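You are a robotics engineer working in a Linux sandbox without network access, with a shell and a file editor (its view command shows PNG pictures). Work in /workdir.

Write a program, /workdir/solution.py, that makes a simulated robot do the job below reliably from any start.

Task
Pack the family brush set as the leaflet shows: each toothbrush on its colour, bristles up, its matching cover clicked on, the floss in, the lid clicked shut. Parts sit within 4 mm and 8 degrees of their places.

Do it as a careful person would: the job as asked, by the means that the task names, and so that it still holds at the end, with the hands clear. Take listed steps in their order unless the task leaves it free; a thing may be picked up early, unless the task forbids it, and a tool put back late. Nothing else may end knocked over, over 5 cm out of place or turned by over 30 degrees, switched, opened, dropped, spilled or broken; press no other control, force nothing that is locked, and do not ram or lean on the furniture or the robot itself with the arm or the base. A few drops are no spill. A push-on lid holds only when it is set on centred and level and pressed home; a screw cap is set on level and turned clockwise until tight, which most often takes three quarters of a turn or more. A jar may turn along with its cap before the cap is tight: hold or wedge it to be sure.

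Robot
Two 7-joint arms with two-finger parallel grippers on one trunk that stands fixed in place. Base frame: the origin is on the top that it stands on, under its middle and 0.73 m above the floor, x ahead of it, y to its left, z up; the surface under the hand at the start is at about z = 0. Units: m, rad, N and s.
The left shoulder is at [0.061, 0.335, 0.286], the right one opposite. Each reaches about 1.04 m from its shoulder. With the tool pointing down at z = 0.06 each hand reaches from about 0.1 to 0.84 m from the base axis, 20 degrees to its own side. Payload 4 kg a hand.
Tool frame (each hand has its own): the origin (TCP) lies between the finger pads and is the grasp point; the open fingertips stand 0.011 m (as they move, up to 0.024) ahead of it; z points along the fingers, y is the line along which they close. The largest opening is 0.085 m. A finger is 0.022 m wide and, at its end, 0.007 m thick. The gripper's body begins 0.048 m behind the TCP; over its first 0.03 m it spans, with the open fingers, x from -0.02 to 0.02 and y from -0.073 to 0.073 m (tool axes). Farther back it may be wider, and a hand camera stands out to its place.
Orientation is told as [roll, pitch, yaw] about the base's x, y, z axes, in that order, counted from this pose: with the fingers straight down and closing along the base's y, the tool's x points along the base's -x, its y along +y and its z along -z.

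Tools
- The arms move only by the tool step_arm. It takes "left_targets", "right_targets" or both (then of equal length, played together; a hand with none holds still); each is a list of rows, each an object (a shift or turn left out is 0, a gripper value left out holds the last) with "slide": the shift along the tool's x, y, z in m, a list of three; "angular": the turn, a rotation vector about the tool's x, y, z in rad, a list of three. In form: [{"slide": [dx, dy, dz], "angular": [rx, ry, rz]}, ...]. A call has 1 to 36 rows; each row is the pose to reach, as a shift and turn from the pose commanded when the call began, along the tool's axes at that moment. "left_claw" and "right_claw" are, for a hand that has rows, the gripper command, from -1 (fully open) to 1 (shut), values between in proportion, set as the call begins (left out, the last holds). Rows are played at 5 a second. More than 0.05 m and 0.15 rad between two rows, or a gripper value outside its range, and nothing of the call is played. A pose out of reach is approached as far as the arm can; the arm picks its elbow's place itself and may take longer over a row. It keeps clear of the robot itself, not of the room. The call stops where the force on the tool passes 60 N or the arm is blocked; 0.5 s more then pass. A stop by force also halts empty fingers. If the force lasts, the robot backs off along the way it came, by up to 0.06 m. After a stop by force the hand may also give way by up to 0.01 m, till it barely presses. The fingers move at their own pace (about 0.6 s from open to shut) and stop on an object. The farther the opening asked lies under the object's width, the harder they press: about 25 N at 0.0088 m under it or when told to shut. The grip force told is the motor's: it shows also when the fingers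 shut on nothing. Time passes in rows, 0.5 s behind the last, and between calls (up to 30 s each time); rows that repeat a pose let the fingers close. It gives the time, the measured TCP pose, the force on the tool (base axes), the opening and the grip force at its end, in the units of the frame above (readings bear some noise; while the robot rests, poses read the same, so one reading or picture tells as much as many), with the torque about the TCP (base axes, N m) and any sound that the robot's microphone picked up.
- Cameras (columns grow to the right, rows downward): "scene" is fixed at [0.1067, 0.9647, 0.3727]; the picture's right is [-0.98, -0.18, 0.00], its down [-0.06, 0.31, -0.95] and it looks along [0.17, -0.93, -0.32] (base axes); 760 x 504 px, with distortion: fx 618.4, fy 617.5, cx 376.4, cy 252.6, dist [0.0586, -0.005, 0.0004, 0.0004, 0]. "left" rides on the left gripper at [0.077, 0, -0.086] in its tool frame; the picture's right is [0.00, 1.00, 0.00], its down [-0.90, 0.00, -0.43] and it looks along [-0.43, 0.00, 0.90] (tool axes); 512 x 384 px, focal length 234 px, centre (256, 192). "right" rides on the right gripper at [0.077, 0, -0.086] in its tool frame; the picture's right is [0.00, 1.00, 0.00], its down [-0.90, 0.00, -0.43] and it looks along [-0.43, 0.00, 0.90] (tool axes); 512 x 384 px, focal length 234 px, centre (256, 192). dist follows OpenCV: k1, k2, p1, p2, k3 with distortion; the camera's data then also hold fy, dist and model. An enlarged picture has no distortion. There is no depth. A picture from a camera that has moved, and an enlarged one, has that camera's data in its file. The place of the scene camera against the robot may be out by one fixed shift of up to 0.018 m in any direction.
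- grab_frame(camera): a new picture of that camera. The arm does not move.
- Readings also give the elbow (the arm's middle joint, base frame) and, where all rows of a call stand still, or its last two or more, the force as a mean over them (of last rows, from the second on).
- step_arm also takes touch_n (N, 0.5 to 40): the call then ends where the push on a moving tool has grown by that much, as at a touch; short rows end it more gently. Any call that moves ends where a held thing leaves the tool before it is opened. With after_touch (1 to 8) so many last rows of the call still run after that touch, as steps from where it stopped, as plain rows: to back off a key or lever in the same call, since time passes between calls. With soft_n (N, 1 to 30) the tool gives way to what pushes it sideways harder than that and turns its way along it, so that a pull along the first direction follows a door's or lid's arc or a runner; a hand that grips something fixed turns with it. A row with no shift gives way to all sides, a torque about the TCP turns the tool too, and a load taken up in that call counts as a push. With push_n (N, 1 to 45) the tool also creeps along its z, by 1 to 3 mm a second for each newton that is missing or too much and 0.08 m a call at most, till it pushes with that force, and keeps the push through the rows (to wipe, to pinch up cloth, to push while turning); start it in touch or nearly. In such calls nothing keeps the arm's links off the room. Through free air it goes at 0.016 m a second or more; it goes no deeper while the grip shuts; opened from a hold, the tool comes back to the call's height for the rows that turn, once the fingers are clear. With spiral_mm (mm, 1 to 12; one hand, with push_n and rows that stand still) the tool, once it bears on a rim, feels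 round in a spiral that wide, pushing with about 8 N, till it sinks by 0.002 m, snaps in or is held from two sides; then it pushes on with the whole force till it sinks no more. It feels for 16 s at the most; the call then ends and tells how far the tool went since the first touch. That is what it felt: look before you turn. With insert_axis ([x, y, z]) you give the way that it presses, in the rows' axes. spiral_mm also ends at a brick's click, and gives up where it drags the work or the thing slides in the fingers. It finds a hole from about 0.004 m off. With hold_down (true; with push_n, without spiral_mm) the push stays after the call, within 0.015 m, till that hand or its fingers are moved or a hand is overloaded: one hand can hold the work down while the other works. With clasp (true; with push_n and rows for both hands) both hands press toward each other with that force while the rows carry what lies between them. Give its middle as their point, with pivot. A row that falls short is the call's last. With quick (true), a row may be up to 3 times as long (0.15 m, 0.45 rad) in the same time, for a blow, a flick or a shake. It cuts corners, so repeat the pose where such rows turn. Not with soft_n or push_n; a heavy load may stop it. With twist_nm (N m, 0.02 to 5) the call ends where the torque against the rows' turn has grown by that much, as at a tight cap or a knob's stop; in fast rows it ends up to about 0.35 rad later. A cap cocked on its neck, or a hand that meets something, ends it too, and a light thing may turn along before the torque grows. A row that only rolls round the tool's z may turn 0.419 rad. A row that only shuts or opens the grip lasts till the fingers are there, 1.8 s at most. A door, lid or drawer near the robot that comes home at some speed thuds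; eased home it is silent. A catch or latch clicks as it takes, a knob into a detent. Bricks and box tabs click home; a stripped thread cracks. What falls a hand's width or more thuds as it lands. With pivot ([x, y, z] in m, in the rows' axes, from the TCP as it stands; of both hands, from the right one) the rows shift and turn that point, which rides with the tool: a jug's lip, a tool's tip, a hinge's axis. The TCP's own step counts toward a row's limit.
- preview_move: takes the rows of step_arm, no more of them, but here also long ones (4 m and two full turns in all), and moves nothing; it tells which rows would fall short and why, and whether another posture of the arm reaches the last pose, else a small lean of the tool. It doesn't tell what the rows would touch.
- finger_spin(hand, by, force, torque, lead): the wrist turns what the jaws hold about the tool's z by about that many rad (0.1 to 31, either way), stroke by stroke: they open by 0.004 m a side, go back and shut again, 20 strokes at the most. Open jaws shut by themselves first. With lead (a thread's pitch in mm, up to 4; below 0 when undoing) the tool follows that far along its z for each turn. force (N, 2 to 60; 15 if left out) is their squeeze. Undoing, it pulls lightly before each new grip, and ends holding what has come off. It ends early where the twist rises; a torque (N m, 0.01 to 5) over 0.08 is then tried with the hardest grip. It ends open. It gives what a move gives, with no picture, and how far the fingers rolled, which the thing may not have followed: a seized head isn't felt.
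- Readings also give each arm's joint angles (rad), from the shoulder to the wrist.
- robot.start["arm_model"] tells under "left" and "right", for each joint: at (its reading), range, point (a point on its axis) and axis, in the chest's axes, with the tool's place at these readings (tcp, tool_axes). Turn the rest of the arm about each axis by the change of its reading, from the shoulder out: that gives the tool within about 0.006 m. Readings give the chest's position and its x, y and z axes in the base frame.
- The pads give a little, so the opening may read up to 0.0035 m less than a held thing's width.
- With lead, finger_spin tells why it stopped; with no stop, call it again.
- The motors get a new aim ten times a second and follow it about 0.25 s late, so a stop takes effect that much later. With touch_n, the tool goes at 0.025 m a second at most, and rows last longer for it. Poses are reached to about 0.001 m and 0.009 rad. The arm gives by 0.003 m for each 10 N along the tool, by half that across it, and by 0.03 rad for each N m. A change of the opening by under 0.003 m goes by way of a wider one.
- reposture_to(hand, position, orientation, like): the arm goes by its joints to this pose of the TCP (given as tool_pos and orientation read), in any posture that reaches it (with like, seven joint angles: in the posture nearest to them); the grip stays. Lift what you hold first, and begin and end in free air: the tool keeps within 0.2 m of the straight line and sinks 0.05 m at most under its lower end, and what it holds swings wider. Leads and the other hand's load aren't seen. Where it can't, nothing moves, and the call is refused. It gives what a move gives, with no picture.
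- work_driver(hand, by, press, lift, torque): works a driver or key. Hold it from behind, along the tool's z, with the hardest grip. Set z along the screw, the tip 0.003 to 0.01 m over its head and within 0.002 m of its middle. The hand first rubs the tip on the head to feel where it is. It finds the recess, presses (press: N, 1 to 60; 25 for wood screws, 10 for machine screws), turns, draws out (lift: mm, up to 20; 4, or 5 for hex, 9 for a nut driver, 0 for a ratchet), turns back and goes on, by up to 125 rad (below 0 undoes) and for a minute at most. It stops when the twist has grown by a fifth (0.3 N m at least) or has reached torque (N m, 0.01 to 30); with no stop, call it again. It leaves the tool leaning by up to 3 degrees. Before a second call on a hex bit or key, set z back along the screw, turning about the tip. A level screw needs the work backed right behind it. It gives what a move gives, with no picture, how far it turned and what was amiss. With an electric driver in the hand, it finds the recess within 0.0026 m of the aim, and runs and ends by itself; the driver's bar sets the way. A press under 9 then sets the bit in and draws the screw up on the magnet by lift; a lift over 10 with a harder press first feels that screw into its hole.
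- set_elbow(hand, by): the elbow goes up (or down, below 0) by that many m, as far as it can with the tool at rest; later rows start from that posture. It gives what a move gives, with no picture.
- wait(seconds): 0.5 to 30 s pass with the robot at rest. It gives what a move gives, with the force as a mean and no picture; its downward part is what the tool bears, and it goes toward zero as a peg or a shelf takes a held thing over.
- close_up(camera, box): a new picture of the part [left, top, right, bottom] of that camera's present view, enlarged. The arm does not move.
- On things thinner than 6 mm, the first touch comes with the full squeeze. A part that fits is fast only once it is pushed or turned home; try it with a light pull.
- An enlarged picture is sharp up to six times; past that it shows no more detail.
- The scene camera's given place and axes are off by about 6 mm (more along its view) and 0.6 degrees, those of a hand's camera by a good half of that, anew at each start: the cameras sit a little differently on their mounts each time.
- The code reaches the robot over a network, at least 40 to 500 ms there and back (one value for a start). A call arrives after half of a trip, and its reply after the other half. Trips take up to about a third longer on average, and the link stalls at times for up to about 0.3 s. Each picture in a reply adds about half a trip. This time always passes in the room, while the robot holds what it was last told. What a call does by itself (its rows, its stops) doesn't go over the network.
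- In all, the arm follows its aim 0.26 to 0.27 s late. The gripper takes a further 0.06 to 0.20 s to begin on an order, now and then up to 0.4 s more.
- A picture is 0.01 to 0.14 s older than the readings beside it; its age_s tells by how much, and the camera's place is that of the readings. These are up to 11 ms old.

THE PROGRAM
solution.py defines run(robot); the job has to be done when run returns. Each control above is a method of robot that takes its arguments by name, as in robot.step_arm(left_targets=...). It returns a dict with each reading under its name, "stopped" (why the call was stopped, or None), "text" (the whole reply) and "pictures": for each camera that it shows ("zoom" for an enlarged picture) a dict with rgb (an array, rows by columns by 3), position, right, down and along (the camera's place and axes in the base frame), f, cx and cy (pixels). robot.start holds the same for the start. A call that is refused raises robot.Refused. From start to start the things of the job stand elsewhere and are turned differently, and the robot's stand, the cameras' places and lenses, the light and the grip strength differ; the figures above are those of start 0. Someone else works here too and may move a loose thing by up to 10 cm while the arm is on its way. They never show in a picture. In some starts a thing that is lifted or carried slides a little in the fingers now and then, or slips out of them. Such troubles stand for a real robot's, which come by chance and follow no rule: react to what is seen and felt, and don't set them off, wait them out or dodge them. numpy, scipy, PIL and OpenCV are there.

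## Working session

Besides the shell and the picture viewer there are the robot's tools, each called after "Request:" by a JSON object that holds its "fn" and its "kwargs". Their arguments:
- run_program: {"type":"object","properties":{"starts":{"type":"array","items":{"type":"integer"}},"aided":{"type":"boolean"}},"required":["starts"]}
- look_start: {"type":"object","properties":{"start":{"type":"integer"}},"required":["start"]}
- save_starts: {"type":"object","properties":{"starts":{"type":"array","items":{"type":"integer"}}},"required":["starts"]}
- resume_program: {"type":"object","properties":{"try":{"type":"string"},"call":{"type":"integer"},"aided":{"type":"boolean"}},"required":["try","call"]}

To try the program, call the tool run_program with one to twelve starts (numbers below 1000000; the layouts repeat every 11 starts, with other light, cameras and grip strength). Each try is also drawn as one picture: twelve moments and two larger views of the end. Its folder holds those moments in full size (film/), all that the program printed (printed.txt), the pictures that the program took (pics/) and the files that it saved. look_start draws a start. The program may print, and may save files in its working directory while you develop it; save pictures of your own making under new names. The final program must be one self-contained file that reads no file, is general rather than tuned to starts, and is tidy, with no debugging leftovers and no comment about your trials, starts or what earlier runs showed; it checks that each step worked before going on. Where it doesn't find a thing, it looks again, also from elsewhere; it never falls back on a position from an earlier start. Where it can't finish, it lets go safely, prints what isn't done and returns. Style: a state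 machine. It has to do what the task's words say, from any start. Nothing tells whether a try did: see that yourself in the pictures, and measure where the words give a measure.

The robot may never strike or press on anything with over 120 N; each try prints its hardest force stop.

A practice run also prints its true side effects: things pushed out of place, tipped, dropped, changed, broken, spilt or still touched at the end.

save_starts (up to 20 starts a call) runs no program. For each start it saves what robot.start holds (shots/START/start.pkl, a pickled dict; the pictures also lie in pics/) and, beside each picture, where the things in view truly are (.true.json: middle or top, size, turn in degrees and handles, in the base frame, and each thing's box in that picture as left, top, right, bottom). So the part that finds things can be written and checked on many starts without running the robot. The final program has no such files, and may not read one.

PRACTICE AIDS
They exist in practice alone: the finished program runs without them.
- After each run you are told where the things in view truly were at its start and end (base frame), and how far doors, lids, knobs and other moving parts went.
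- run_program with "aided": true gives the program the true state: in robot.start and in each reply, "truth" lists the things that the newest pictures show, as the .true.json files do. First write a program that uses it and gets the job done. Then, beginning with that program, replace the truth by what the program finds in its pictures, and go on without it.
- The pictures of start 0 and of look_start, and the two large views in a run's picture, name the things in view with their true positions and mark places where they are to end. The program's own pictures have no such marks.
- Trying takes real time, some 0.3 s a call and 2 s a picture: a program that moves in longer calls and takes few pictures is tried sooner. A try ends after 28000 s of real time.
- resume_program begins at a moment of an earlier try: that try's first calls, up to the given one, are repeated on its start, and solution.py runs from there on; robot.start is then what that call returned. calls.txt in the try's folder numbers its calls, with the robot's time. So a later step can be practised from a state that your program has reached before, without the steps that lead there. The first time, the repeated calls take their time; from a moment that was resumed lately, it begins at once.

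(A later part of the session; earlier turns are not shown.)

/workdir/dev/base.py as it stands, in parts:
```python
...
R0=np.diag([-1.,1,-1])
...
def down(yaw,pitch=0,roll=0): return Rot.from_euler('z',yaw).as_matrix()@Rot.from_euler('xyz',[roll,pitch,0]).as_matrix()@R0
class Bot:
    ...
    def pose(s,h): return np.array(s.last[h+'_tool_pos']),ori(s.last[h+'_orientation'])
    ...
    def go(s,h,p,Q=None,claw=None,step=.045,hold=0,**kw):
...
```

Request:
{"fn": "run_program", "kwargs": {"starts": [0]}}

```text
start 0: the program ran to its end; ended at 14 s after 18 calls; force stops 0; side effects: none; picture: runs/002_start0/film.png
truly, at the start (base frame, m): blue toothbrush middle [0.265, 0.429, 0.026], turned -90.0 degrees; pink toothbrush middle [0.365, 0.429, 0.026], turned -90.0 degrees; green toothbrush middle [0.215, 0.429, 0.026], turned -90.0 degrees; orange toothbrush middle [0.315, 0.429, 0.026], turned -90.0 degrees; floss dispenser middle [0.433, 0.367, 0.019], turned -70.0 degrees; blue head cover middle [0.149, 0.122, 0.01], turned 140.0 degrees; pink head cover middle [0.456, 0.17, 0.015], turned 127.0 degrees; green head cover middle [0.417, 0.235, 0.017], turned 87.0 degrees; orange head cover middle [0.164, 0.023, 0.015], turned 177.0 degrees; brush case lid middle [0.345, -0.161, 0.032], turned 28.0 degrees; brush case middle [0.275, 0.17, 0.019], turned -90.0 degrees; brush set board middle [0.31, 0.17, 0.012], turned -90.0 degrees; brush set leaflet middle [0.606, 0.216, 0.133], turned -87.0 degrees
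truly, at the end (base frame, m): blue toothbrush middle [0.265, 0.429, 0.026], turned -90.0 degrees; pink toothbrush middle [0.365, 0.429, 0.026], turned -90.0 degrees; green toothbrush middle [0.215, 0.429, 0.026], turned -90.0 degrees; orange toothbrush middle [0.315, 0.429, 0.026], turned -90.0 degrees; floss dispenser middle [0.433, 0.367, 0.019], turned -70.0 degrees; blue head cover middle [0.149, 0.122, 0.01], turned 140.0 degrees; pink head cover middle [0.456, 0.17, 0.015], turned 127.0 degrees; green head cover middle [0.417, 0.235, 0.017], turned 87.0 degrees; orange head cover middle [0.164, 0.023, 0.015], turned 177.0 degrees; brush case lid middle [0.345, -0.161, 0.032], turned 28.0 degrees; brush case middle [0.275, 0.17, 0.019], turned -90.0 degrees; brush set board middle [0.31, 0.17, 0.012], turned -90.0 degrees; brush set leaflet middle [0.606, 0.216, 0.133], turned -87.0 degrees
001, 1.0, 0.0], [0.0, 0.0, 1.0]]
clock: 5.8
left_tool_pos: [0.4395, 0.2165, 0.261]
left_orientation: [0.003, -0.499, -0.002]
left_wrist_force: [0.3, -0.2, -0.4]
left_wrist_torque: [0.01, -0.05, 0.02]
left_grip_width: 0.0851
left_grip_force: 0.0
left_joint angles: [1.689, 0.764, 2.059, 2.194, -1.005, 1.026, -2.382]
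left_elbow: [0.0408, 0.0363, 0.5895]
right_tool_pos: [0.4006, -0.1498, 0.3303]
right_orientation: [0.0, 0.0, 0.0]
right_wrist_force: [0.4, 0.4, 0.1]
right_wrist_torque: [0.03, -0.01, 0.01]
right_grip_width: 0.0854
right_grip_force: 0.0
right_joint angles: [0.539, 0.182, 0.07, 1.581, -0.012, 1.381, 2.672]
right_elbow: [0.1281, -0.2966, 0.6987]
left joints allow a turn about the tool's z of: [6.283, -0.873]
chest position: [0.0001, 0.0001, 0.2858]
chest axes: [[1.0, 0.0, 0.0], [0.0, 1.0, 0.0], [0.0, 0.0, 1.0]]
dict_keys(['stopped', 'text', 'clock', 'left_tool_pos', 'left_orientation', 'left_wrist_force', 'left_wrist_torque', 'left_grip_width', 'left_grip_force', 'left_joint angles', 'left_elbow', 'right_tool_pos', 'right_orientation', 'right_wrist_force', 'right_wrist_torque', 'right_grip_width', 'right_grip_force', 'right_joint angles', 'right_elbow', "left joints allow a turn about the tool's z of", 'chest position', 'chest axes', 'pictures']) dict_keys([])
taken
3.20 times; it has an f, cx and cy of its own
{'position': array([0.3301, 0.2169, 0.2995]), 'right': array([6.0e-04, 1.0e+00, 3.1e-03]), 'down': array([ 0.5875, -0.0028,  0.8093]), 'along': array([ 0.8093,  0.0013, -0.5875]), 'f': 747.3, 'cx': 499.2, 'cy': 486.4, 'age_s': 0.029, 'rgb': (384, 512, 3)}
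3.20 times; it has an f, cx and cy of its own
{'position': array([0.3302, 0.217 , 0.2996]), 'right': array([7.0e-04, 1.0e+00, 2.8e-03]), 'down': array([ 0.5876, -0.0027,  0.8092]), 'along': array([ 0.8092,  0.0011, -0.5876]), 'f': 747.3, 'cx': 19.2, 'cy': 486.4, 'age_s': 0.047, 'rgb': (384, 512, 3)}
3.20 times; it has an f, cx and cy of its own
{'position': array([0.3302, 0.217 , 0.2996]), 'right': array([7.0e-04, 1.0e+00, 2.7e-03]), 'down': array([ 0.5877, -0.0026,  0.8091]), 'along': array([ 0.8091,  0.001 , -0.5877]), 'f': 747.3, 'cx': 499.2, 'cy': 166.4, 'age_s': 0.019, 'rgb': (384, 512, 3)}
3.20 times; it has an f, cx and cy of its own
{'position': array([0.3302, 0.217 , 0.2996]), 'right': array([7.0e-04, 1.0e+00, 2.7e-03]), 'down': array([ 0.5877, -0.0026,  0.8091]), 'along': array([ 0.8091,  0.0011, -0.5877]), 'f': 747.3, 'cx': 19.2, 'cy': 166.4, 'age_s': 0.047, 'rgb': (384, 512, 3)}
```

```bash
cd /workdir; ls -R runs/002_start0; cat runs/002_start0/calls.txt; cat > dev/mont.py <<'EOF'
import sys
from PIL import Image
out=sys.argv[1]; n=int(sys.argv[2]); fs=sys.argv[3:]
ims=[Image.open(f).convert('RGB') for f in fs]
w=max(i.width for i in ims); h=max(i.height for i in ims)
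W=Image.new('RGB',(w*n,h*((len(ims)+n-1)//n)))
for k,i in enumerate(ims): W.paste(i,(w*(k%n),h*(k//n)))
W.save(out)
EOF
python3 dev/mont.py /tmp/m.png 3 $(ls runs/002_start0/pics/*.png | grep -v 000_ | head -10)
```

```text
runs/002_start0:
calls.txt
film
film.png
pics
printed.txt
solution.py

runs/002_start0/film:
00_0s.png
01_0s.png
02_6s.png
03_6s.png
04_6s.png
05_6s.png
06_11s.png
07_11s.png
08_11s.png
09_11s.png
10_14s.png
11_14s.png

runs/002_start0/pics:
000_left.json
000_left.png
000_right.json
000_right.png
000_scene.json
000_scene.png
004_left.json
004_left.png
005_zoom.json
005_zoom.png
006_zoom.json
006_zoom.png
007_zoom.json
007_zoom.png
008_zoom.json
008_zoom.png
010_left.json
010_left.png
011_zoom.json
011_zoom.png
012_zoom.json
012_zoom.png
014_zoom.json
014_zoom.png
015_zoom.json
015_zoom.png
016_zoom.json
016_zoom.png
017_zoom.json
017_zoom.png
018_zoom.json
018_zoom.png
019_zoom.json
019_zoom.png
020_zoom.json
020_zoom.png
1 2.1 s step_arm
2 5.8 s step_arm
3 6.0 s grab_frame
4 6.4 s close_up
5 6.9 s close_up
6 7.2 s close_up
7 7.6 s close_up
8 10.1 s step_arm
9 10.3 s grab_frame
10 10.7 s close_up
11 11.1 s close_up
12 11.5 s close_up
13 11.9 s close_up
14 12.3 s close_up
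15 12.9 s close_up
16 13.2 s close_up
17 13.6 s close_up
18 14.0 s close_up
```

View /tmp/m.png

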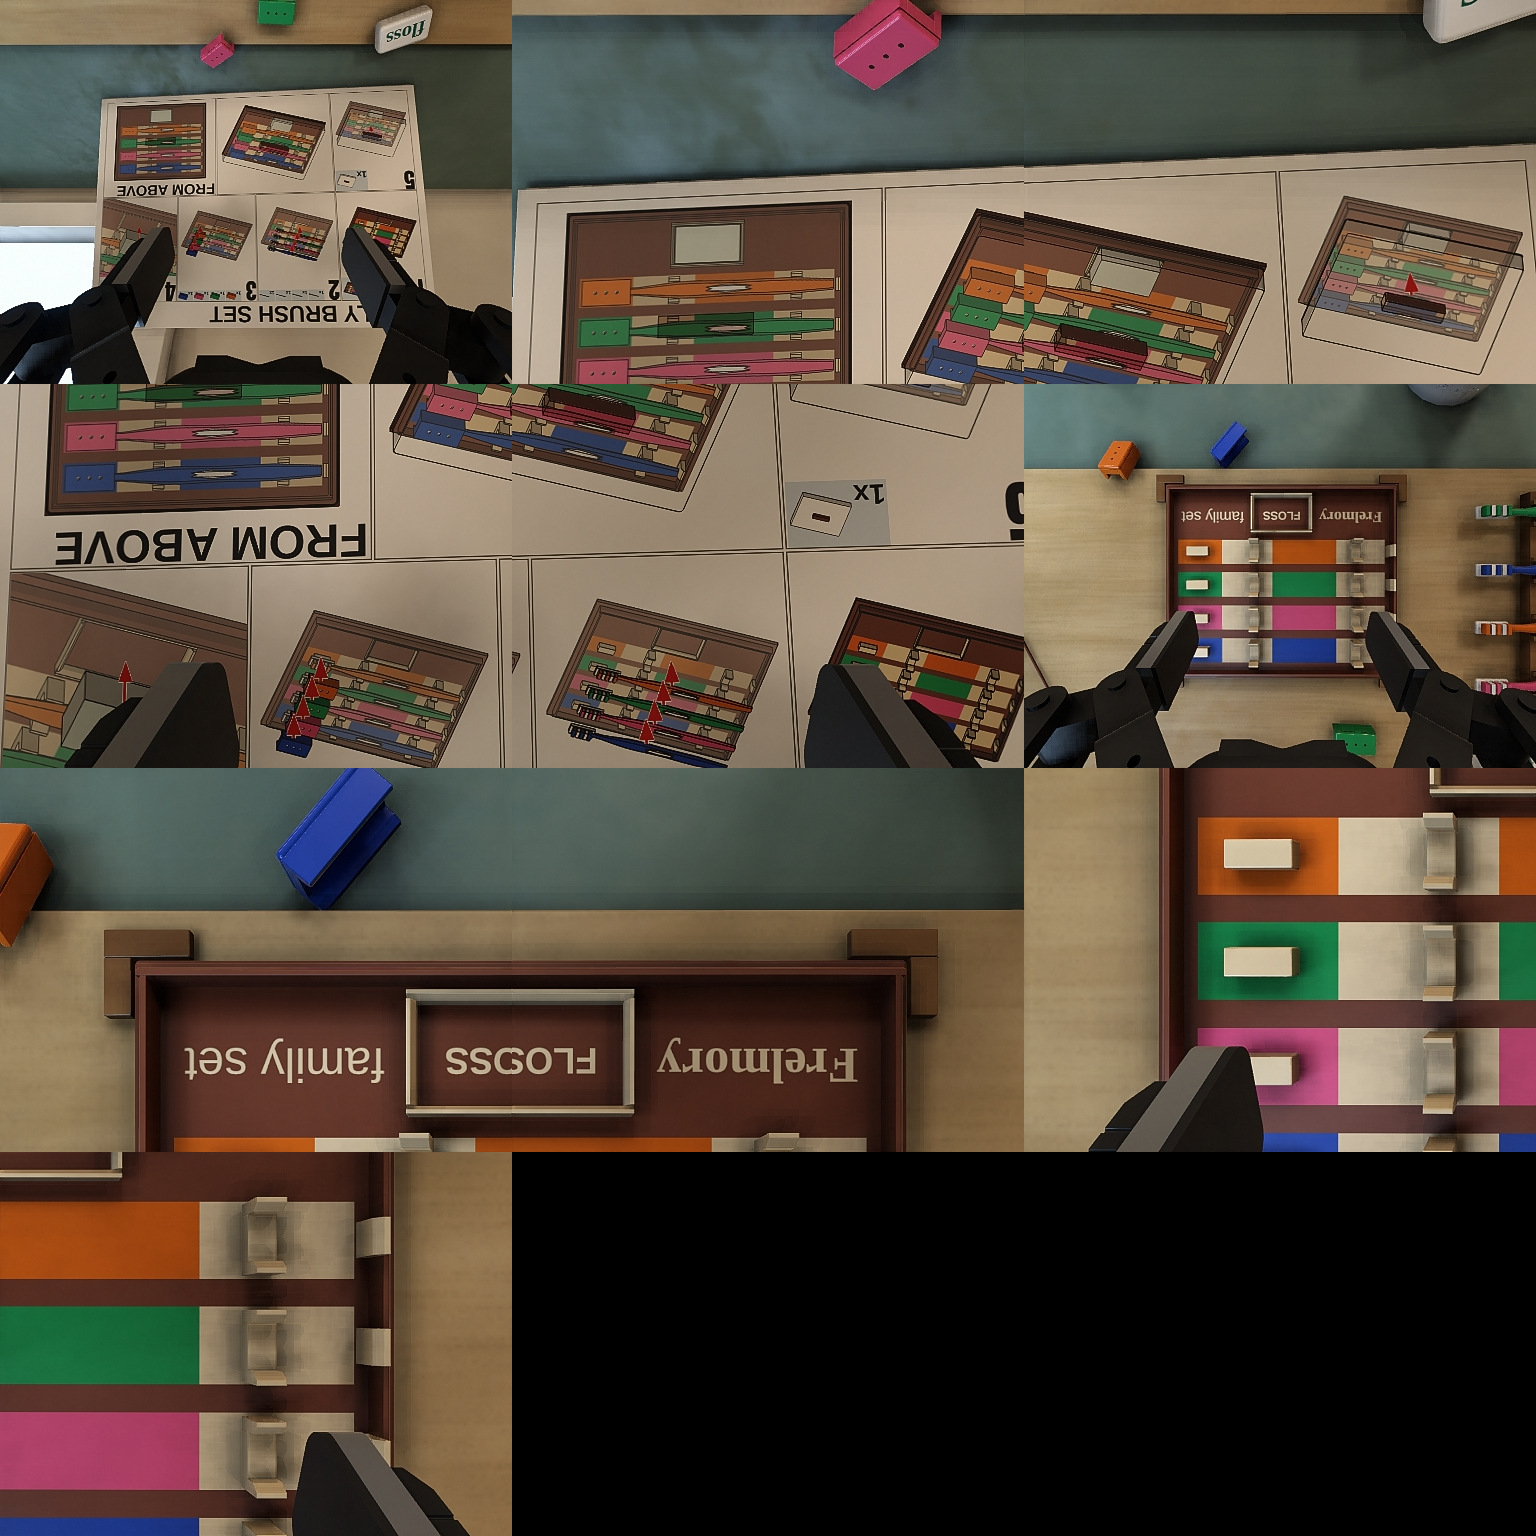

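```bash
cd /workdir; cat >> dev/base.py <<'EOF'
def cam_of(p,Q):
    return dict(position=p+Q@np.array([.077,0,-.086]),right=Q@np.array([0,1.,0]),down=Q@np.array([-.9029,0,-.4299]),along=Q@np.array([-.4299,0,.9029]),f=233.5,cx=256,cy=192)
def proj(c,P):
    d=np.asarray(P,float)-c['position']; z=d@c['along']
    return np.stack([c['cx']+c['f']*(d@c['right'])/z,c['cy']+c['f']*(d@c['down'])/z],-1)
def zoom_at(b,h,P,k=6):
    c=cam_of(*b.pose(h)); u,v=proj(c,P); w,hh=256/k,192/k
    u=np.clip(u,w,512-w); v=np.clip(v,hh,384-hh)
    return b.r.close_up(camera=h,box=[int(u-w),int(v-hh),int(u-w)+int(2*w),int(v-hh)+int(2*hh)])['pictures']['zoom']
def look_pose(P,Q,dist,up=0.35):
    # place so P is at distance dist, 'up' rad above the optical axis
    d=Q@(np.cos(up)*np.array([-.4299,0,.9029])-np.sin(up)*np.array([-.9029,0,-.4299]))
    return np.array(P)-d*dist-Q@np.array([.077,0,-.086])
def save(name,pic):
    pickle.dump(pic,open(name+'.pkl','wb'))
EOF
cat dev/base.py > solution.py; cat >> solution.py <<'EOF'
def run(robot):
    b=Bot(robot)
    b.go('right',[0.35,-0.25,0.25],down(0))
    r=b.go('left',[0.50,0.216,0.33],down(0,-0.4),hold=2)
    robot.grab_frame(camera='left')
    for y in (0.06,0.16,0.26,0.37):
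        zoom_at(b,'left',[0.625,y,0.175],4.5)
    for y in (0.08,0.216,0.35):
        zoom_at(b,'left',[0.55,y,0.06],3.5)
    b.go('left',[0.30,0.2,0.2],down(0,0))
    # covers
    def lk(h,P,Q,dist,k=5,up=.35):
        p=look_pose(P,Q,dist,up); 
        b.go(h,[b.cmd[h][0][0],b.cmd[h][0][1],0.16]); b.go(h,[p[0],p[1],0.16],Q); b.go(h,p,Q,hold=2); print(p); zoom_at(b,h,P,k)
    lk('left',[0.417,0.235,0.017],down(0),0.17)
    lk('left',[0.456,0.17,0.015],down(0),0.17)
    lk('left',[0.433,0.367,0.019],down(0),0.17,4)
    lk('left',[0.365,0.355,0.026],down(0,-.4),0.17,4)
    zoom_at(b,'left',[0.365,0.42,0.026],3)
    zoom_at(b,'left',[0.365,0.49,0.026],3)
    zoom_at(b,'left',[0.315,0.355,0.026],4)
    lk('left',[0.30,0.12,0.02],down(0,-.4),0.17,3)
    zoom_at(b,'left',[0.30,0.22,0.02],3)
    b.go('left',[0.3,0.4,0.25],down(0))
    lk('right',[0.149,0.122,0.01],down(np.pi/2+0.7,-.5),0.19)
    lk('right',[0.164,0.023,0.015],down(np.pi/2+0.7,-.5),0.19)
    lk('right',[0.345,-0.161,0.032],down(0),0.3,1.5)
    zoom_at(b,'right',[0.345,-0.161,0.032],5)
    zoom_at(b,'right',[0.30,-0.28,0.02],4)
    zoom_at(b,'right',[0.22,-0.13,0.02],4)
EOF
```

```text
(no output)
```

Request:
{"fn": "run_program", "kwargs": {"starts": [0]}}

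```text
start 0: the program ran to its end; ended at 66 s after 51 calls; force stops 0; side effects: none; picture: runs/003_start0/film.png
truly, at the start (base frame, m): blue toothbrush middle [0.265, 0.429, 0.026], turned -90.0 degrees; pink toothbrush middle [0.365, 0.429, 0.026], turned -90.0 degrees; green toothbrush middle [0.215, 0.429, 0.026], turned -90.0 degrees; orange toothbrush middle [0.315, 0.429, 0.026], turned -90.0 degrees; floss dispenser middle [0.433, 0.367, 0.019], turned -70.0 degrees; blue head cover middle [0.149, 0.122, 0.01], turned 140.0 degrees; pink head cover middle [0.456, 0.17, 0.015], turned 127.0 degrees; green head cover middle [0.417, 0.235, 0.017], turned 87.0 degrees; orange head cover middle [0.164, 0.023, 0.015], turned 177.0 degrees; brush case lid middle [0.345, -0.161, 0.032], turned 28.0 degrees; brush case middle [0.275, 0.17, 0.019], turned -90.0 degrees; brush set board middle [0.31, 0.17, 0.012], turned -90.0 degrees; brush set leaflet middle [0.606, 0.216, 0.133], turned -87.0 degrees
truly, at the end (base frame, m): blue toothbrush middle [0.265, 0.429, 0.026], turned -90.0 degrees; pink toothbrush middle [0.365, 0.429, 0.026], turned -90.0 degrees; green toothbrush middle [0.215, 0.429, 0.026], turned -90.0 degrees; orange toothbrush middle [0.315, 0.429, 0.026], turned -90.0 degrees; floss dispenser middle [0.433, 0.367, 0.019], turned -70.0 degrees; blue head cover middle [0.149, 0.122, 0.01], turned 140.0 degrees; pink head cover middle [0.456, 0.17, 0.015], turned 127.0 degrees; green head cover middle [0.417, 0.235, 0.017], turned 87.0 degrees; orange head cover middle [0.164, 0.023, 0.015], turned 177.0 degrees; brush case lid middle [0.345, -0.161, 0.032], turned 28.0 degrees; brush case middle [0.275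, 0.17, 0.019], turned -90.0 degrees; brush set board middle [0.31, 0.17, 0.012], turned -90.0 degrees; brush set leaflet middle [0.606, 0.216, 0.133], turned -87.0 degrees
[0.47798024 0.235      0.10024714]
[0.51698024 0.17       0.09824714]
[0.49398024 0.367      0.10224714]
[0.38874856 0.355      0.12642251]
[0.32374856 0.12       0.12042251]
[0.14745105 0.12383897 0.12886208]
[0.16245105 0.02483897 0.13386208]
[ 0.39372983 -0.161       0.24467142]
```

```bash
cd /workdir; L=($(ls runs/003_start0/pics/*.png | grep -v 000_)); echo ${#L[@]}; python3 - <<'EOF'
import glob
from PIL import Image
fs=[f for f in sorted(glob.glob('/workdir/runs/003_start0/pics/*.png')) if '000_' not in f]
W=Image.new('RGB',(512*4,384*2))
for k,f in enumerate(fs[:8]): W.paste(Image.open(f).rotate(180),(512*(k%4),384*(k//4)))
W.save('/tmp/m1.png')
EOF
python3 dev/mont.py /tmp/m2.png 4 ${L[@]:8}
```

```text
23
```

View /tmp/m1.png

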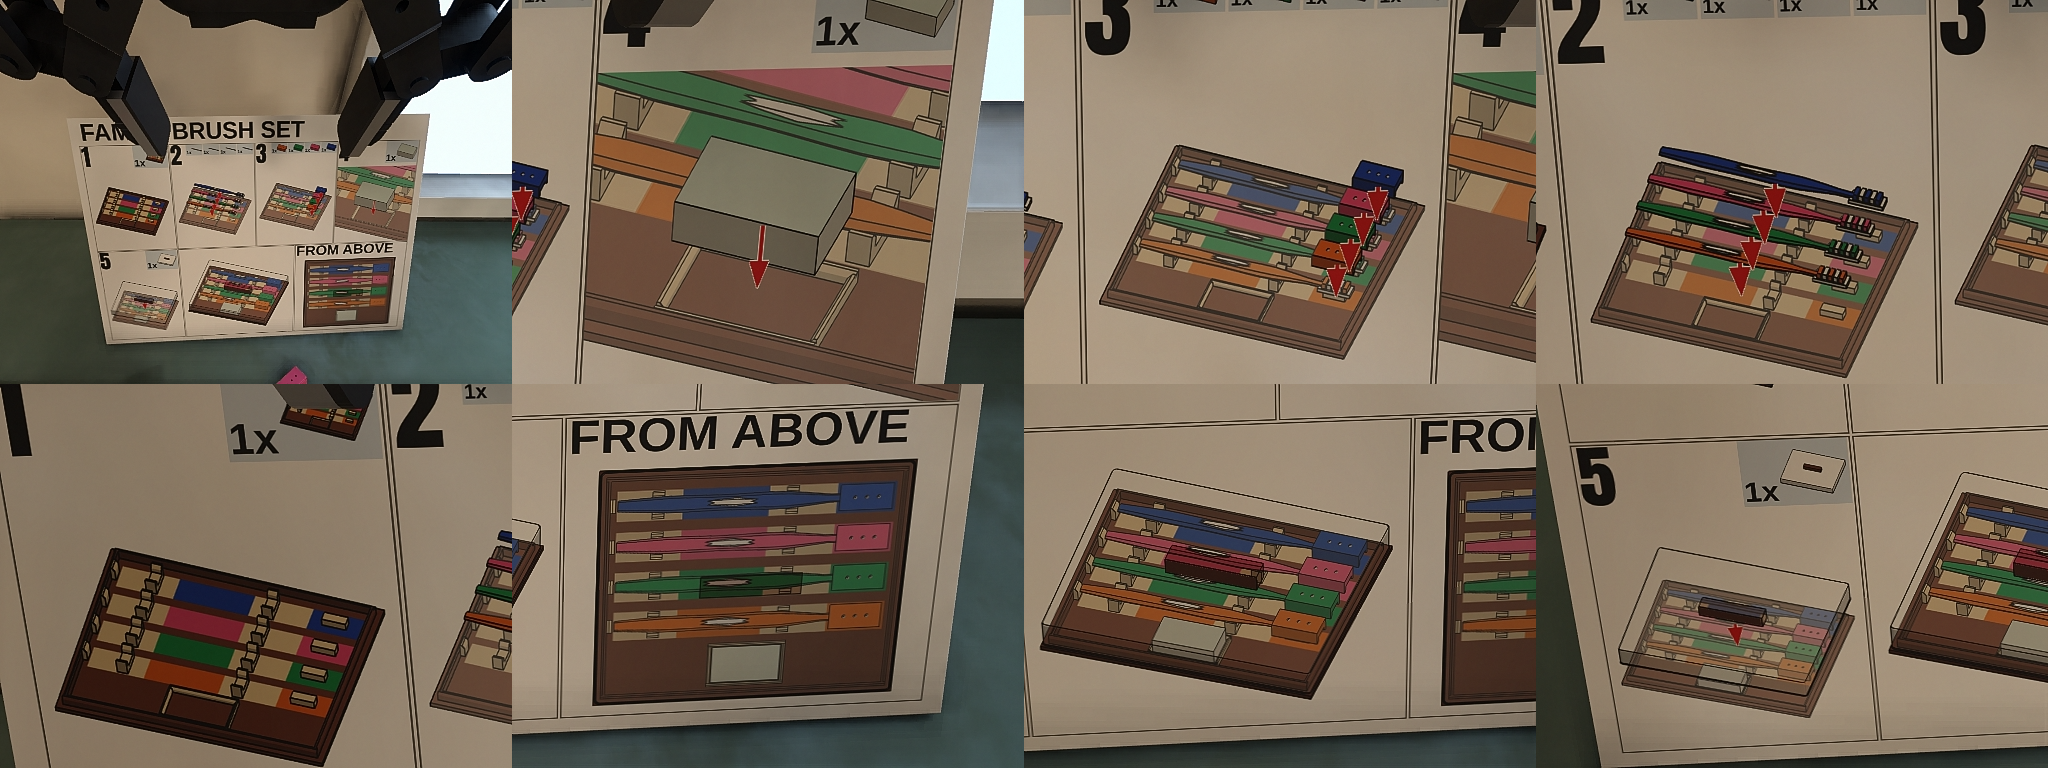

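View /tmp/m2.png

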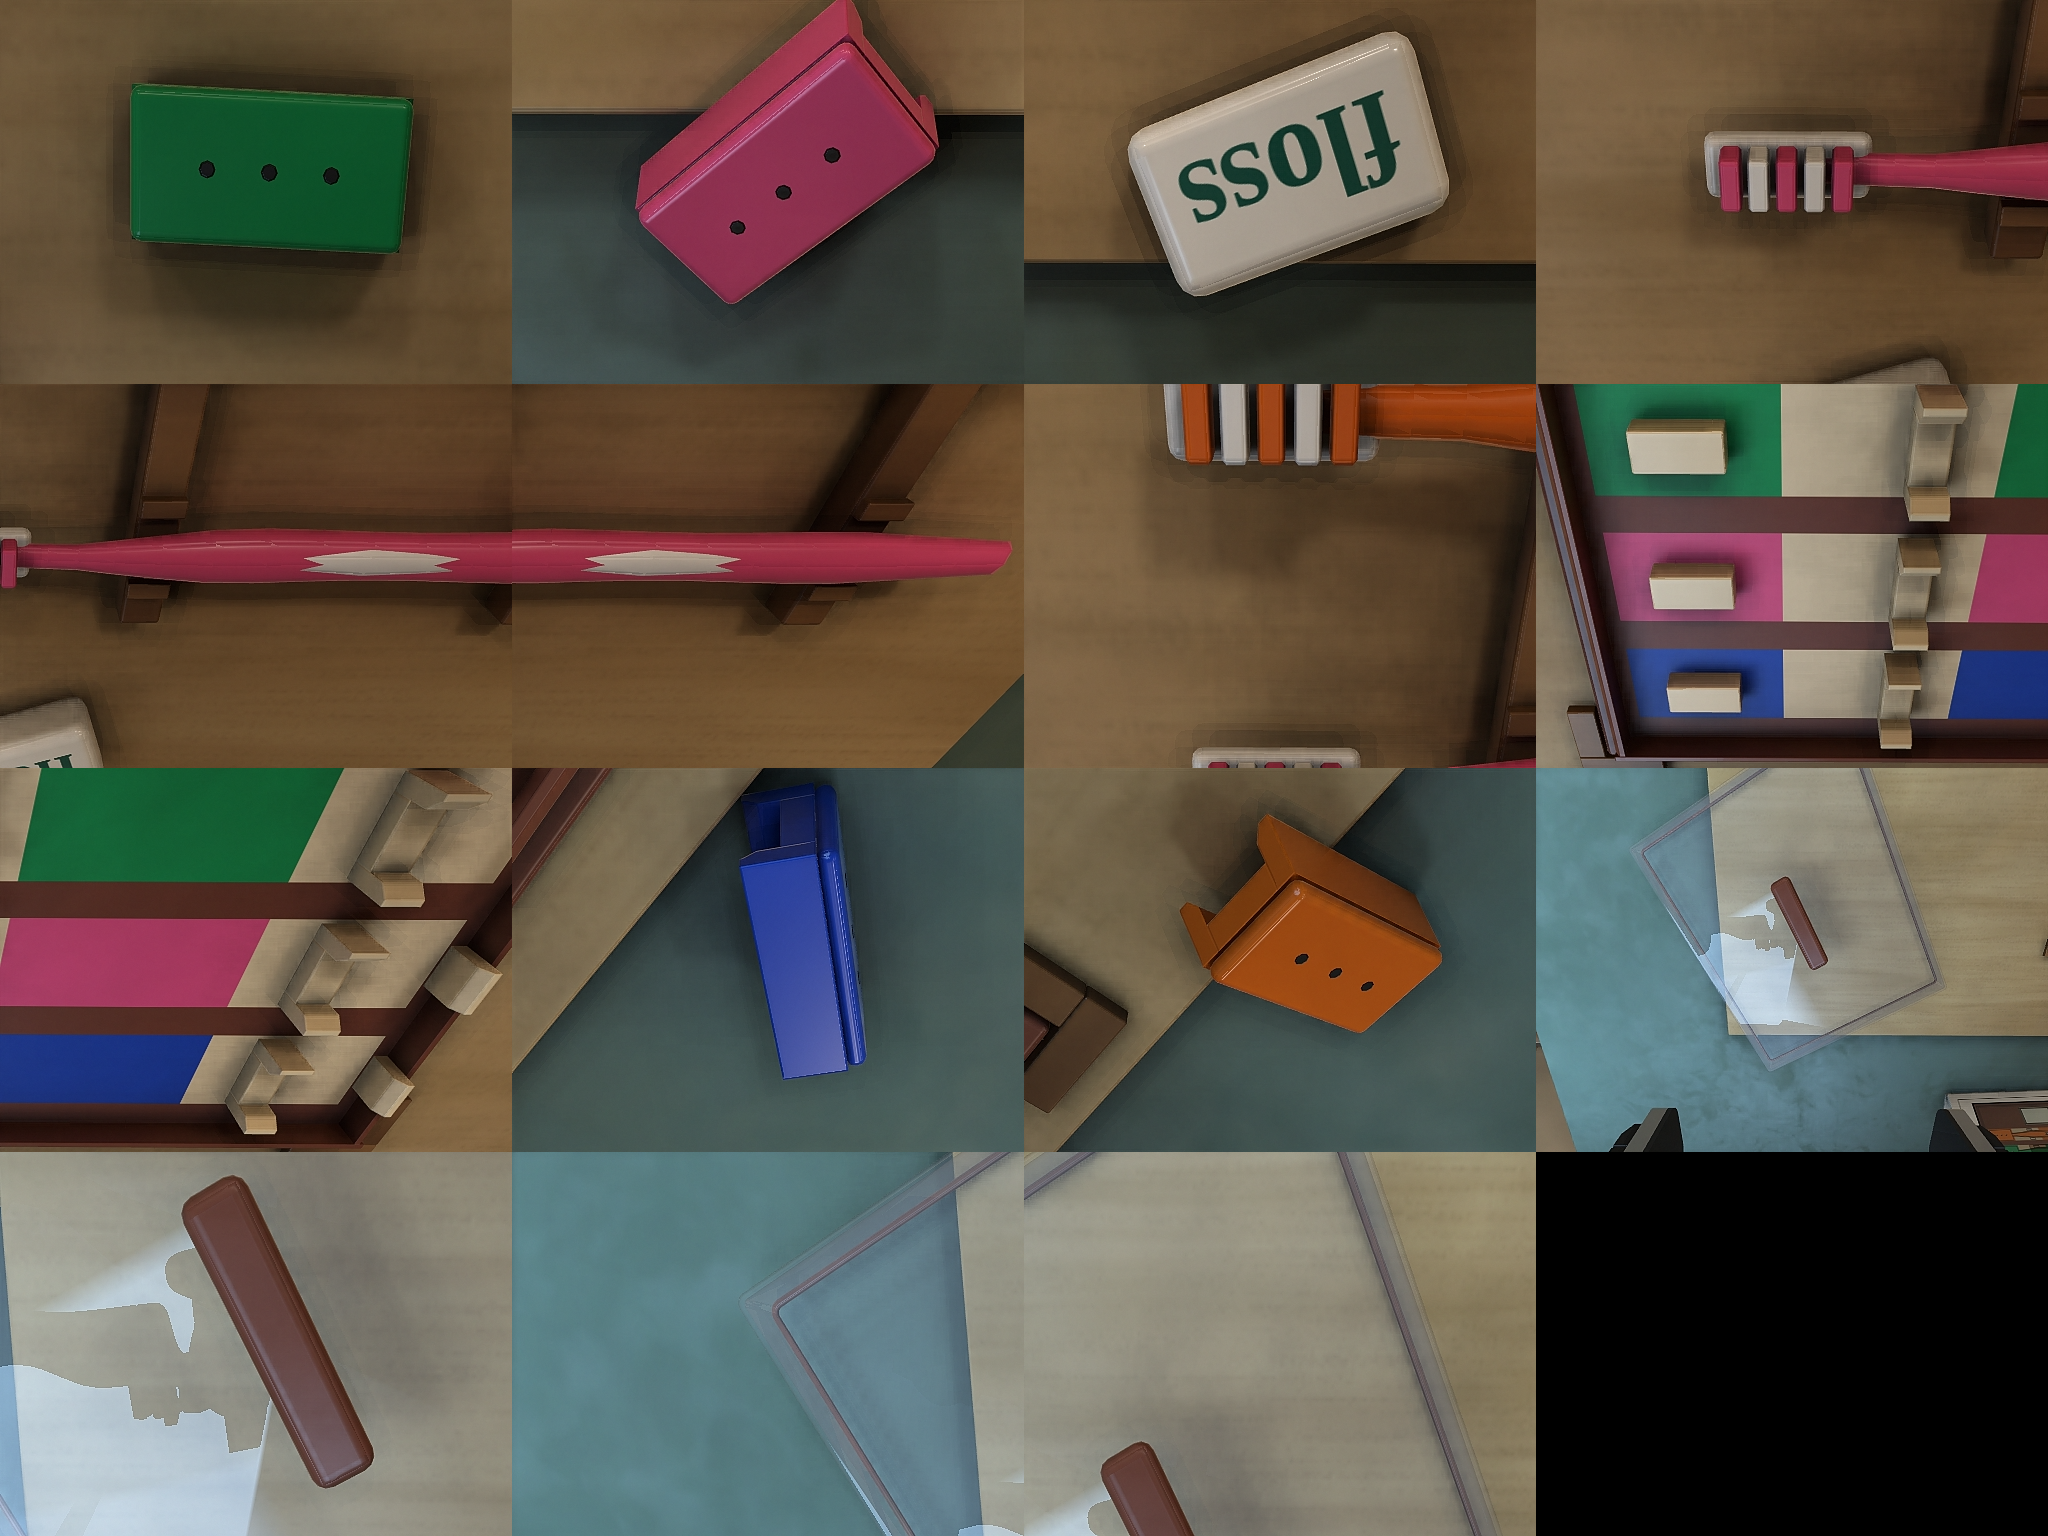

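```bash
cd /workdir; cat > dev/kin.py <<'EOF'
class Kin:
    def __init__(s,start,hand):
        m=start['arm_model'][hand]; s.hand=hand
        C=np.array(start['chest axes']).T; c=np.array(start['chest position'])
        s.at=np.array(m['at']); s.lim=np.array(m['range'])
        s.pt=np.array(m['point'])@C.T+c; s.ax=np.array(m['axis'])@C.T
        s.ax/=np.linalg.norm(s.ax,axis=1)[:,None]
        s.tcp=C@m['tcp']+c; s.Q=Rot.from_matrix(C@np.array(m['tool_axes']).T).as_matrix()
        s.sign=np.sign(s.ax[0][2]); s.sh=s.pt[1]
    def fk(s,q):
        R=np.eye(3); t=np.zeros(3); P=[];A=[]
        Rs=Rot.from_rotvec(s.ax*(q-s.at)[:,None]).as_matrix()
        for i in range(7):
            P.append(R@s.pt[i]+t); A.append(R@s.ax[i])
            t=t+R@(s.pt[i]-Rs[i]@s.pt[i]); R=R@Rs[i]
        return R@s.tcp+t,R@s.Q,np.array(P),np.array(A)
    def seed(s,p,Q):
        W=p-0.3095*Q[:,2]-s.sh; az=np.arctan2(W[1],W[0]); d=np.linalg.norm(W); a,b=.4208,.3143
        q4=np.arccos(np.clip((d*d-a*a-b*b)/(2*a*b),-.99,.99))
        q2=np.pi/2-np.arctan2(W[2],np.hypot(*W[:2]))-np.arctan2(b*np.sin(q4),a+b*np.cos(q4))
        yaw=np.arctan2(-Q[1,0],-Q[0,0]); rel=(yaw-az)%(2*np.pi)-np.pi
        return np.array([s.sign*az,q2,0,q4,0,np.pi-q2-q4,s.sign*rel]),d
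    def ik(s,p,Q,q=None):
        if q is None: q=s.seed(p,Q)[0]
        q=q.copy(); w=np.array([1,1,.3,1,.6,1,1])
        for _ in range(40):
            pp,QQ,P,A=s.fk(q)
            e=np.r_[p-pp,.3*Rot.from_matrix(Q@QQ.T).as_rotvec()]
            if np.linalg.norm(e)<2e-4: return q
            J=np.r_[np.cross(A,pp-P).T,.3*A.T]*w
            dq=w*(J.T@np.linalg.solve(J@J.T+1e-4*np.eye(6),e))
            q=np.clip(q+dq*min(1,.4/np.abs(dq).max()),s.lim[:,0]+.03,s.lim[:,1]-.03)
        return None
def rpy(Q): return Rot.from_matrix(Q@R0).as_euler('xyz')
def repo(b,h,p,Q):
    k=Kin(b.r.start,h); q=k.ik(np.array(p,float),Q)
    r=b.r.reposture_to(hand=h,position=list(map(float,p)),orientation=rpy(Q).tolist(),like=q.tolist())
    b.last=r; b.cmd[h]=(np.array(p,float),Q)
    print('repo',h,np.round(p,3),q.round(2),'->',np.round(r[h+'_joint angles'],2),r['stopped'],r['clock'])
    return r
EOF
cat dev/base.py dev/kin.py > solution.py; cat >> solution.py <<'EOF'
def run(robot):
    b=Bot(robot); log=[]
    C=np.array([0.275,0.17,0.014])
    def shot(h,P,k):
        z=zoom_at(b,h,P,k); log.append((h,b.cmd[h],b.pose(h),z))
    repo(b,'left',[0.25,0.68,0.33],down(0))
    for h in('right','left'):
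        first=True
        for yaw,pitch,dist in ([(0,0,.3),(-1.5,0,.25),(-1.5,.45,.25),(-3,0,.25),(-3,-.35,.25),(-4.4,0,.25),(-4.4,.45,.2)] if h=='right' else [(-1.5,0,.25),(-1.5,.45,.25),(-3,0,.25),(-3,-.35,.25),(-4.7,0,.25),(-4.7,.45,.2)]):
            Q=down(yaw,pitch); p=look_pose(C,Q,dist,.3)
            if first: repo(b,h,p,Q); first=False
            r=b.go(h,p,Q,hold=2); print(h,p.round(4),r[h+'_tool_pos'],rpy(Q).round(3),r[h+'_orientation'],r[h+'_joint angles'],r['clock'])
            shot(h,C,2*dist/.25)
            if abs(yaw)==1.5 or yaw==-3:
              if h=='right':
                for dy in(-.06,.06):
                    shot(h,C+[0,dy,0],4)
        if h=='right':
            b.go(h,b.cmd[h][0]+[0,0,.12]); repo(b,'right',[0.25,-0.68,0.33],down(-1.6))
    pickle.dump(log,open('log.pkl','wb'))
EOF
```

```text
(no output)
```

Request:
{"fn": "run_program", "kwargs": {"starts": [0]}}

```text
start 0: the program ran to its end; ended at 70 s after 39 calls; force stops 0; side effects: none; picture: runs/004_start0/film.png
truly, at the start (base frame, m): blue toothbrush middle [0.265, 0.429, 0.026], turned -90.0 degrees; pink toothbrush middle [0.365, 0.429, 0.026], turned -90.0 degrees; green toothbrush middle [0.215, 0.429, 0.026], turned -90.0 degrees; orange toothbrush middle [0.315, 0.429, 0.026], turned -90.0 degrees; floss dispenser middle [0.433, 0.367, 0.019], turned -70.0 degrees; blue head cover middle [0.149, 0.122, 0.01], turned 140.0 degrees; pink head cover middle [0.456, 0.17, 0.015], turned 127.0 degrees; green head cover middle [0.417, 0.235, 0.017], turned 87.0 degrees; orange head cover middle [0.164, 0.023, 0.015], turned 177.0 degrees; brush case lid middle [0.345, -0.161, 0.032], turned 28.0 degrees; brush case middle [0.275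, 0.17, 0.019], turned -90.0 degrees; brush set board middle [0.31, 0.17, 0.012], turned -90.0 degrees; brush set leaflet middle [0.606, 0.216, 0.133], turned -87.0 degrees
truly, at the end (base frame, m): blue toothbrush middle [0.265, 0.429, 0.026], turned -90.0 degrees; pink toothbrush middle [0.365, 0.429, 0.026], turned -90.0 degrees; green toothbrush middle [0.215, 0.429, 0.026], turned -90.0 degrees; orange toothbrush middle [0.315, 0.429, 0.026], turned -90.0 degrees; floss dispenser middle [0.433, 0.367, 0.019], turned -70.0 degrees; blue head cover middle [0.149, 0.122, 0.01], turned 140.0 degrees; pink head cover middle [0.456, 0.17, 0.015], turned 127.0 degrees; green head cover middle [0.417, 0.235, 0.017], turned 87.0 degrees; orange head cover middle [0.164, 0.023, 0.015], turned 177.0 degrees; brush case lid middle [0.345, -0.161, 0.032], turned 28.0 degrees; brush case middle [0.275, 0.17, 0.019], turned -90.0 degrees; brush set board middle [0.31, 0.17, 0.012], turned -90.0 degrees; brush set leaflet middle [0.606, 0.216, 0.133], turned -87.0 degrees
repo left [0.25 0.68 0.33] [-1.08  0.21  0.    1.54 -0.    1.39 -2.06] -> [-1.03  0.21  0.06  1.54 -0.02  1.39 -2.05] None 4.0
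repo right [0.309 0.17  0.225] [1.11 0.65 0.   1.19 0.   1.3  2.04] -> [ 1.1   0.65 -0.02  1.19  0.01  1.3   2.03] None 5.7
right [0.3088 0.17   0.2249] [0.3085, 0.1701, 0.2249] [0. 0. 0.] [0.0, 0.0, -0.002] [1.098, 0.654, -0.016, 1.192, 0.01, 1.295, 2.026] 7.1
right [0.2779 0.1291 0.1754] [0.2778, 0.1294, 0.1758] [ 0.   0.  -1.5] [-0.002, 0.0, -1.501] [1.304, 0.593, 0.291, 1.492, -0.185, 1.086, 0.668] 10.9
right [0.2826 0.0631 0.1415] [0.2829, 0.0632, 0.1418] [-0.    0.45 -1.5 ] [0.0, 0.449, -1.503] [0.693, 0.407, -0.187, 2.108, -0.677, 0.387, 1.386] 14.2
right [0.2344 0.1642 0.1754] [0.2347, 0.1635, 0.1748] [ 0.  0. -3.] [-0.002, 0.003, -3.0] [1.724, 0.742, 0.895, 1.454, -0.592, 1.227, -0.618] 18.9
right [0.2916 0.1724 0.1797] [0.2916, 0.1735, 0.18] [ 0.   -0.35 -3.  ] [0.0, -0.349, -3.0] [1.288, 0.918, 0.714, 1.031, -0.737, 1.667, -0.525] 21.8
right [0.2624 0.209  0.1754] [0.2623, 0.2097, 0.1751] [0.    0.    1.883] [-0.002, 0.002, 1.883] [1.707, 0.939, 1.126, 1.227, -0.824, 1.442, -1.936] 26.4
right [0.2467 0.2576 0.0938] [0.2463, 0.2575, 0.094] [0.    0.45  1.883] [-0.004, 0.45, 1.881] [1.41, 1.419, 1.044, 0.084, -0.773, 2.056, -2.519] 29.6
repo right [ 0.25 -0.68  0.33] [-1.08  0.21 -0.    1.54  0.    1.39  2.62] -> [-1.11  0.22 -0.04  1.54  0.01  1.39  2.61] None 46.9
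repo left [0.278 0.129 0.175] [ 0.74  0.16  0.    2.17 -0.    0.81 -2.38] -> [ 0.69  0.16 -0.05  2.17  0.    0.81 -2.39] None 52.3
left [0.2779 0.1291 0.1754] [0.2781, 0.1295, 0.1754] [ 0.   0.  -1.5] [-0.004, -0.003, -1.497] [0.689, 0.164, -0.051, 2.164, 0.005, 0.813, -2.388] 53.7
left [0.2826 0.0631 0.1415] [0.2823, 0.063, 0.1409] [-0.    0.45 -1.5 ] [0.0, 0.45, -1.501] [1.056, 0.59, 0.019, 1.735, 0.195, 1.23, -2.784] 56.1
left [0.2344 0.1642 0.1754] [0.2347, 0.1641, 0.1762] [ 0.  0. -3.] [-0.002, 0.0, -3.0] [0.33, 0.059, -0.443, 2.293, 0.037, 0.796, -0.939] 60.2
left [0.2916 0.1724 0.1797] [0.2921, 0.1721, 0.1804] [ 0.   -0.35 -3.  ] [0.0, -0.352, -3.0] [0.098, 0.36, -0.386, 1.977, -0.077, 1.119, -0.578] 62.3
left [0.2745 0.211  0.1754] [0.2746, 0.211, 0.1757] [0.    0.    1.583] [0.0, 0.004, 1.583] [-0.157, 0.087, -0.693, 2.283, 0.077, 0.791, 0.972] 66.5
left [0.2739 0.2621 0.0938] [0.2735, 0.2613, 0.0938] [0.    0.45  1.583] [0.0, 0.45, 1.581] [-0.976, 0.546, -0.897, 2.525, -0.089, 0.319, 1.789] 69.1
```

```bash
cd /workdir; cat > /tmp/a.py <<'EOF'
import sys; sys.path.insert(0,'dev')
from base import *
from PIL import Image
log=pickle.load(open('runs/004_start0/log.pkl','rb'))
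for h,cmd,pose,z in log:
    C=np.c_[z['right'],z['down'],z['along']]
    Q=pose[1]; Cm=Q.T@C
    Mn=np.c_[[0,1.,0],[-.9029,0,-.4299],[-.4299,0,.9029]]
    Qc=C@Mn.T; pc=z['position']-Qc@[.077,0,-.086]
    print(h,'cam-read',(1e3*Qc.T@(pc-pose[0])).round(1),(1e3*Rot.from_matrix(Q.T@Qc).as_rotvec()).round(1),' cam-cmd',(1e3*(pc-cmd[0])).round(1),(1e3*Rot.from_matrix(cmd[1].T@Qc).as_rotvec()).round(1),z['f'],z['cx'],z['cy'],z['rgb'].shape)
W=Image.new('RGB',(512*4,384*4))
for k,l in enumerate(log[:16]): W.paste(Image.fromarray(l[3]['rgb']),(512*(k%4),384*(k//4)))
W.save('/tmp/m.png')
EOF
python3 /tmp/a.py
```

```text
right cam-read [-0.4 -0.4  0.4] [-0.7 -0.1 -1.2]  cam-cmd [ 0.1 -0.3 -0.4] [-0.7 -0.1  0.8] 560.4 257.2 364.8 (384, 512, 3)
right cam-read [-0.5 -0.3  0.4] [ 1.1 -0.4 -0.2]  cam-cmd [-0.4 -0.2  0. ] [ 3.1 -0.4  0.8] 467.0 256.0 336.0 (384, 512, 3)
right cam-read [-0.6 -0.3  0.4] [ 1.2 -0.7 -0.4]  cam-cmd [-0.4 -0.3 -0. ] [ 3.2 -0.7  0.6] 934.1 272.0 264.0 (384, 512, 3)
right cam-read [-0.6 -0.3  0.5] [ 1.2 -0.7 -0.4]  cam-cmd [-0.4 -0.3 -0.1] [ 3.2 -0.7  0.6] 934.1 240.0 752.0 (384, 512, 3)
right cam-read [-0.6 -0.1  0.5] [ 0.8  0.2 -0.3]  cam-cmd [ 0.2 -0.3 -0.4] [-0.5 -0.8  2.4] 467.0 258.0 338.0 (384, 512, 3)
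right cam-read [-0.6 -0.2  0.5] [ 0.9  0.1 -0.3]  cam-cmd [ 0.1 -0.3 -0.4] [-0.4 -0.9  2.4] 934.1 276.0 248.0 (384, 512, 3)
right cam-read [-0.6 -0.2  0.5] [ 0.9  0.1 -0.3]  cam-cmd [ 0.1 -0.3 -0.4] [-0.4 -0.9  2.4] 934.1 244.0 716.0 (384, 512, 3)
right cam-read [-0.4 -0.1  0.1] [ 0.2  0.1 -0.4]  cam-cmd [-0.1 -0.7 -0.7] [ 2.2  3.1 -0.4] 467.0 258.0 336.0 (384, 512, 3)
right cam-read [-0.4 -0.1 -0.1] [ 0.5  0.2 -0.6]  cam-cmd [-0.1 -0.7 -0.5] [ 2.5  3.2 -0.6] 934.1 32.0 444.0 (384, 512, 3)
right cam-read [-0.4 -0.1 -0.1] [ 0.5  0.2 -0.7]  cam-cmd [-0.1 -0.7 -0.5] [ 2.5  3.2 -0.7] 934.1 496.0 516.0 (384, 512, 3)
right cam-read [-0.1 -0.   0.5] [ 1.  -0.4 -0.6]  cam-cmd [-0.3  1.1 -0.1] [ 1.   0.6 -0.6] 467.0 254.0 338.0 (384, 512, 3)
right cam-read [-0.2 -0.   0.5] [ 1.1 -0.2 -0.6]  cam-cmd [-0.4  1.1 -0.1] [ 1.1  0.8 -0.6] 934.1 28.0 452.0 (384, 512, 3)
right cam-read [-0.2 -0.   0.5] [ 1.  -0.2 -0.7]  cam-cmd [-0.4  1.1 -0.1] [ 1.   0.8 -0.7] 934.1 492.0 512.0 (384, 512, 3)
right cam-read [-0.3  0.3  0.4] [-1.9 -2.6 -1.1]  cam-cmd [-0.4  0.9 -0.7] [ 0.1 -0.6 -0.9] 467.0 256.0 338.0 (384, 512, 3)
right cam-read [-0.5 -0.   0.6] [-1.8 -1.6 -1.2]  cam-cmd [-0.4  0.1 -0.6] [ 1.2 -1.6  0.7] 373.6 257.6 307.2 (384, 512, 3)
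left cam-read [ 0.2 -0.7  0.1] [0.3 0.3 1. ]  cam-cmd [-0.6  0.6 -0.1] [ 4.3 -2.7 -2. ] 467.0 256.0 338.0 (384, 512, 3)
left cam-read [ 1.  -0.6  0.1] [ 1.5 -0.1 -0.3]  cam-cmd [-1.   0.7 -0.2] [ 1.  -0.1  0.6] 467.0 256.0 338.0 (384, 512, 3)
left cam-read [-1.  -0.8  0.1] [ 1.6 -1.8  1.2]  cam-cmd [-0.8  0.5  0.7] [ 3.6 -1.8  1.2] 467.0 256.0 338.0 (384, 512, 3)
left cam-read [-0.5 -0.9  0. ] [ 0.8 -0.3  0.7]  cam-cmd [-0.2  0.6  0.9] [ 0.8 -2.3  0.7] 467.0 258.0 338.0 (384, 512, 3)
left cam-read [-1.   0.8  0.2] [-0.6 -2.7 -0.4]  cam-cmd [-0.7  1.   0.1] [-0.6  1.3 -0.2] 467.0 256.0 336.0 (384, 512, 3)
left cam-read [-1.3  0.8 -0.5] [-0.6 -2.2 -0.3]  cam-cmd [-1.2  0.6 -0.1] [-1.6 -2.2  1.7] 373.6 257.6 307.2 (384, 512, 3)
```

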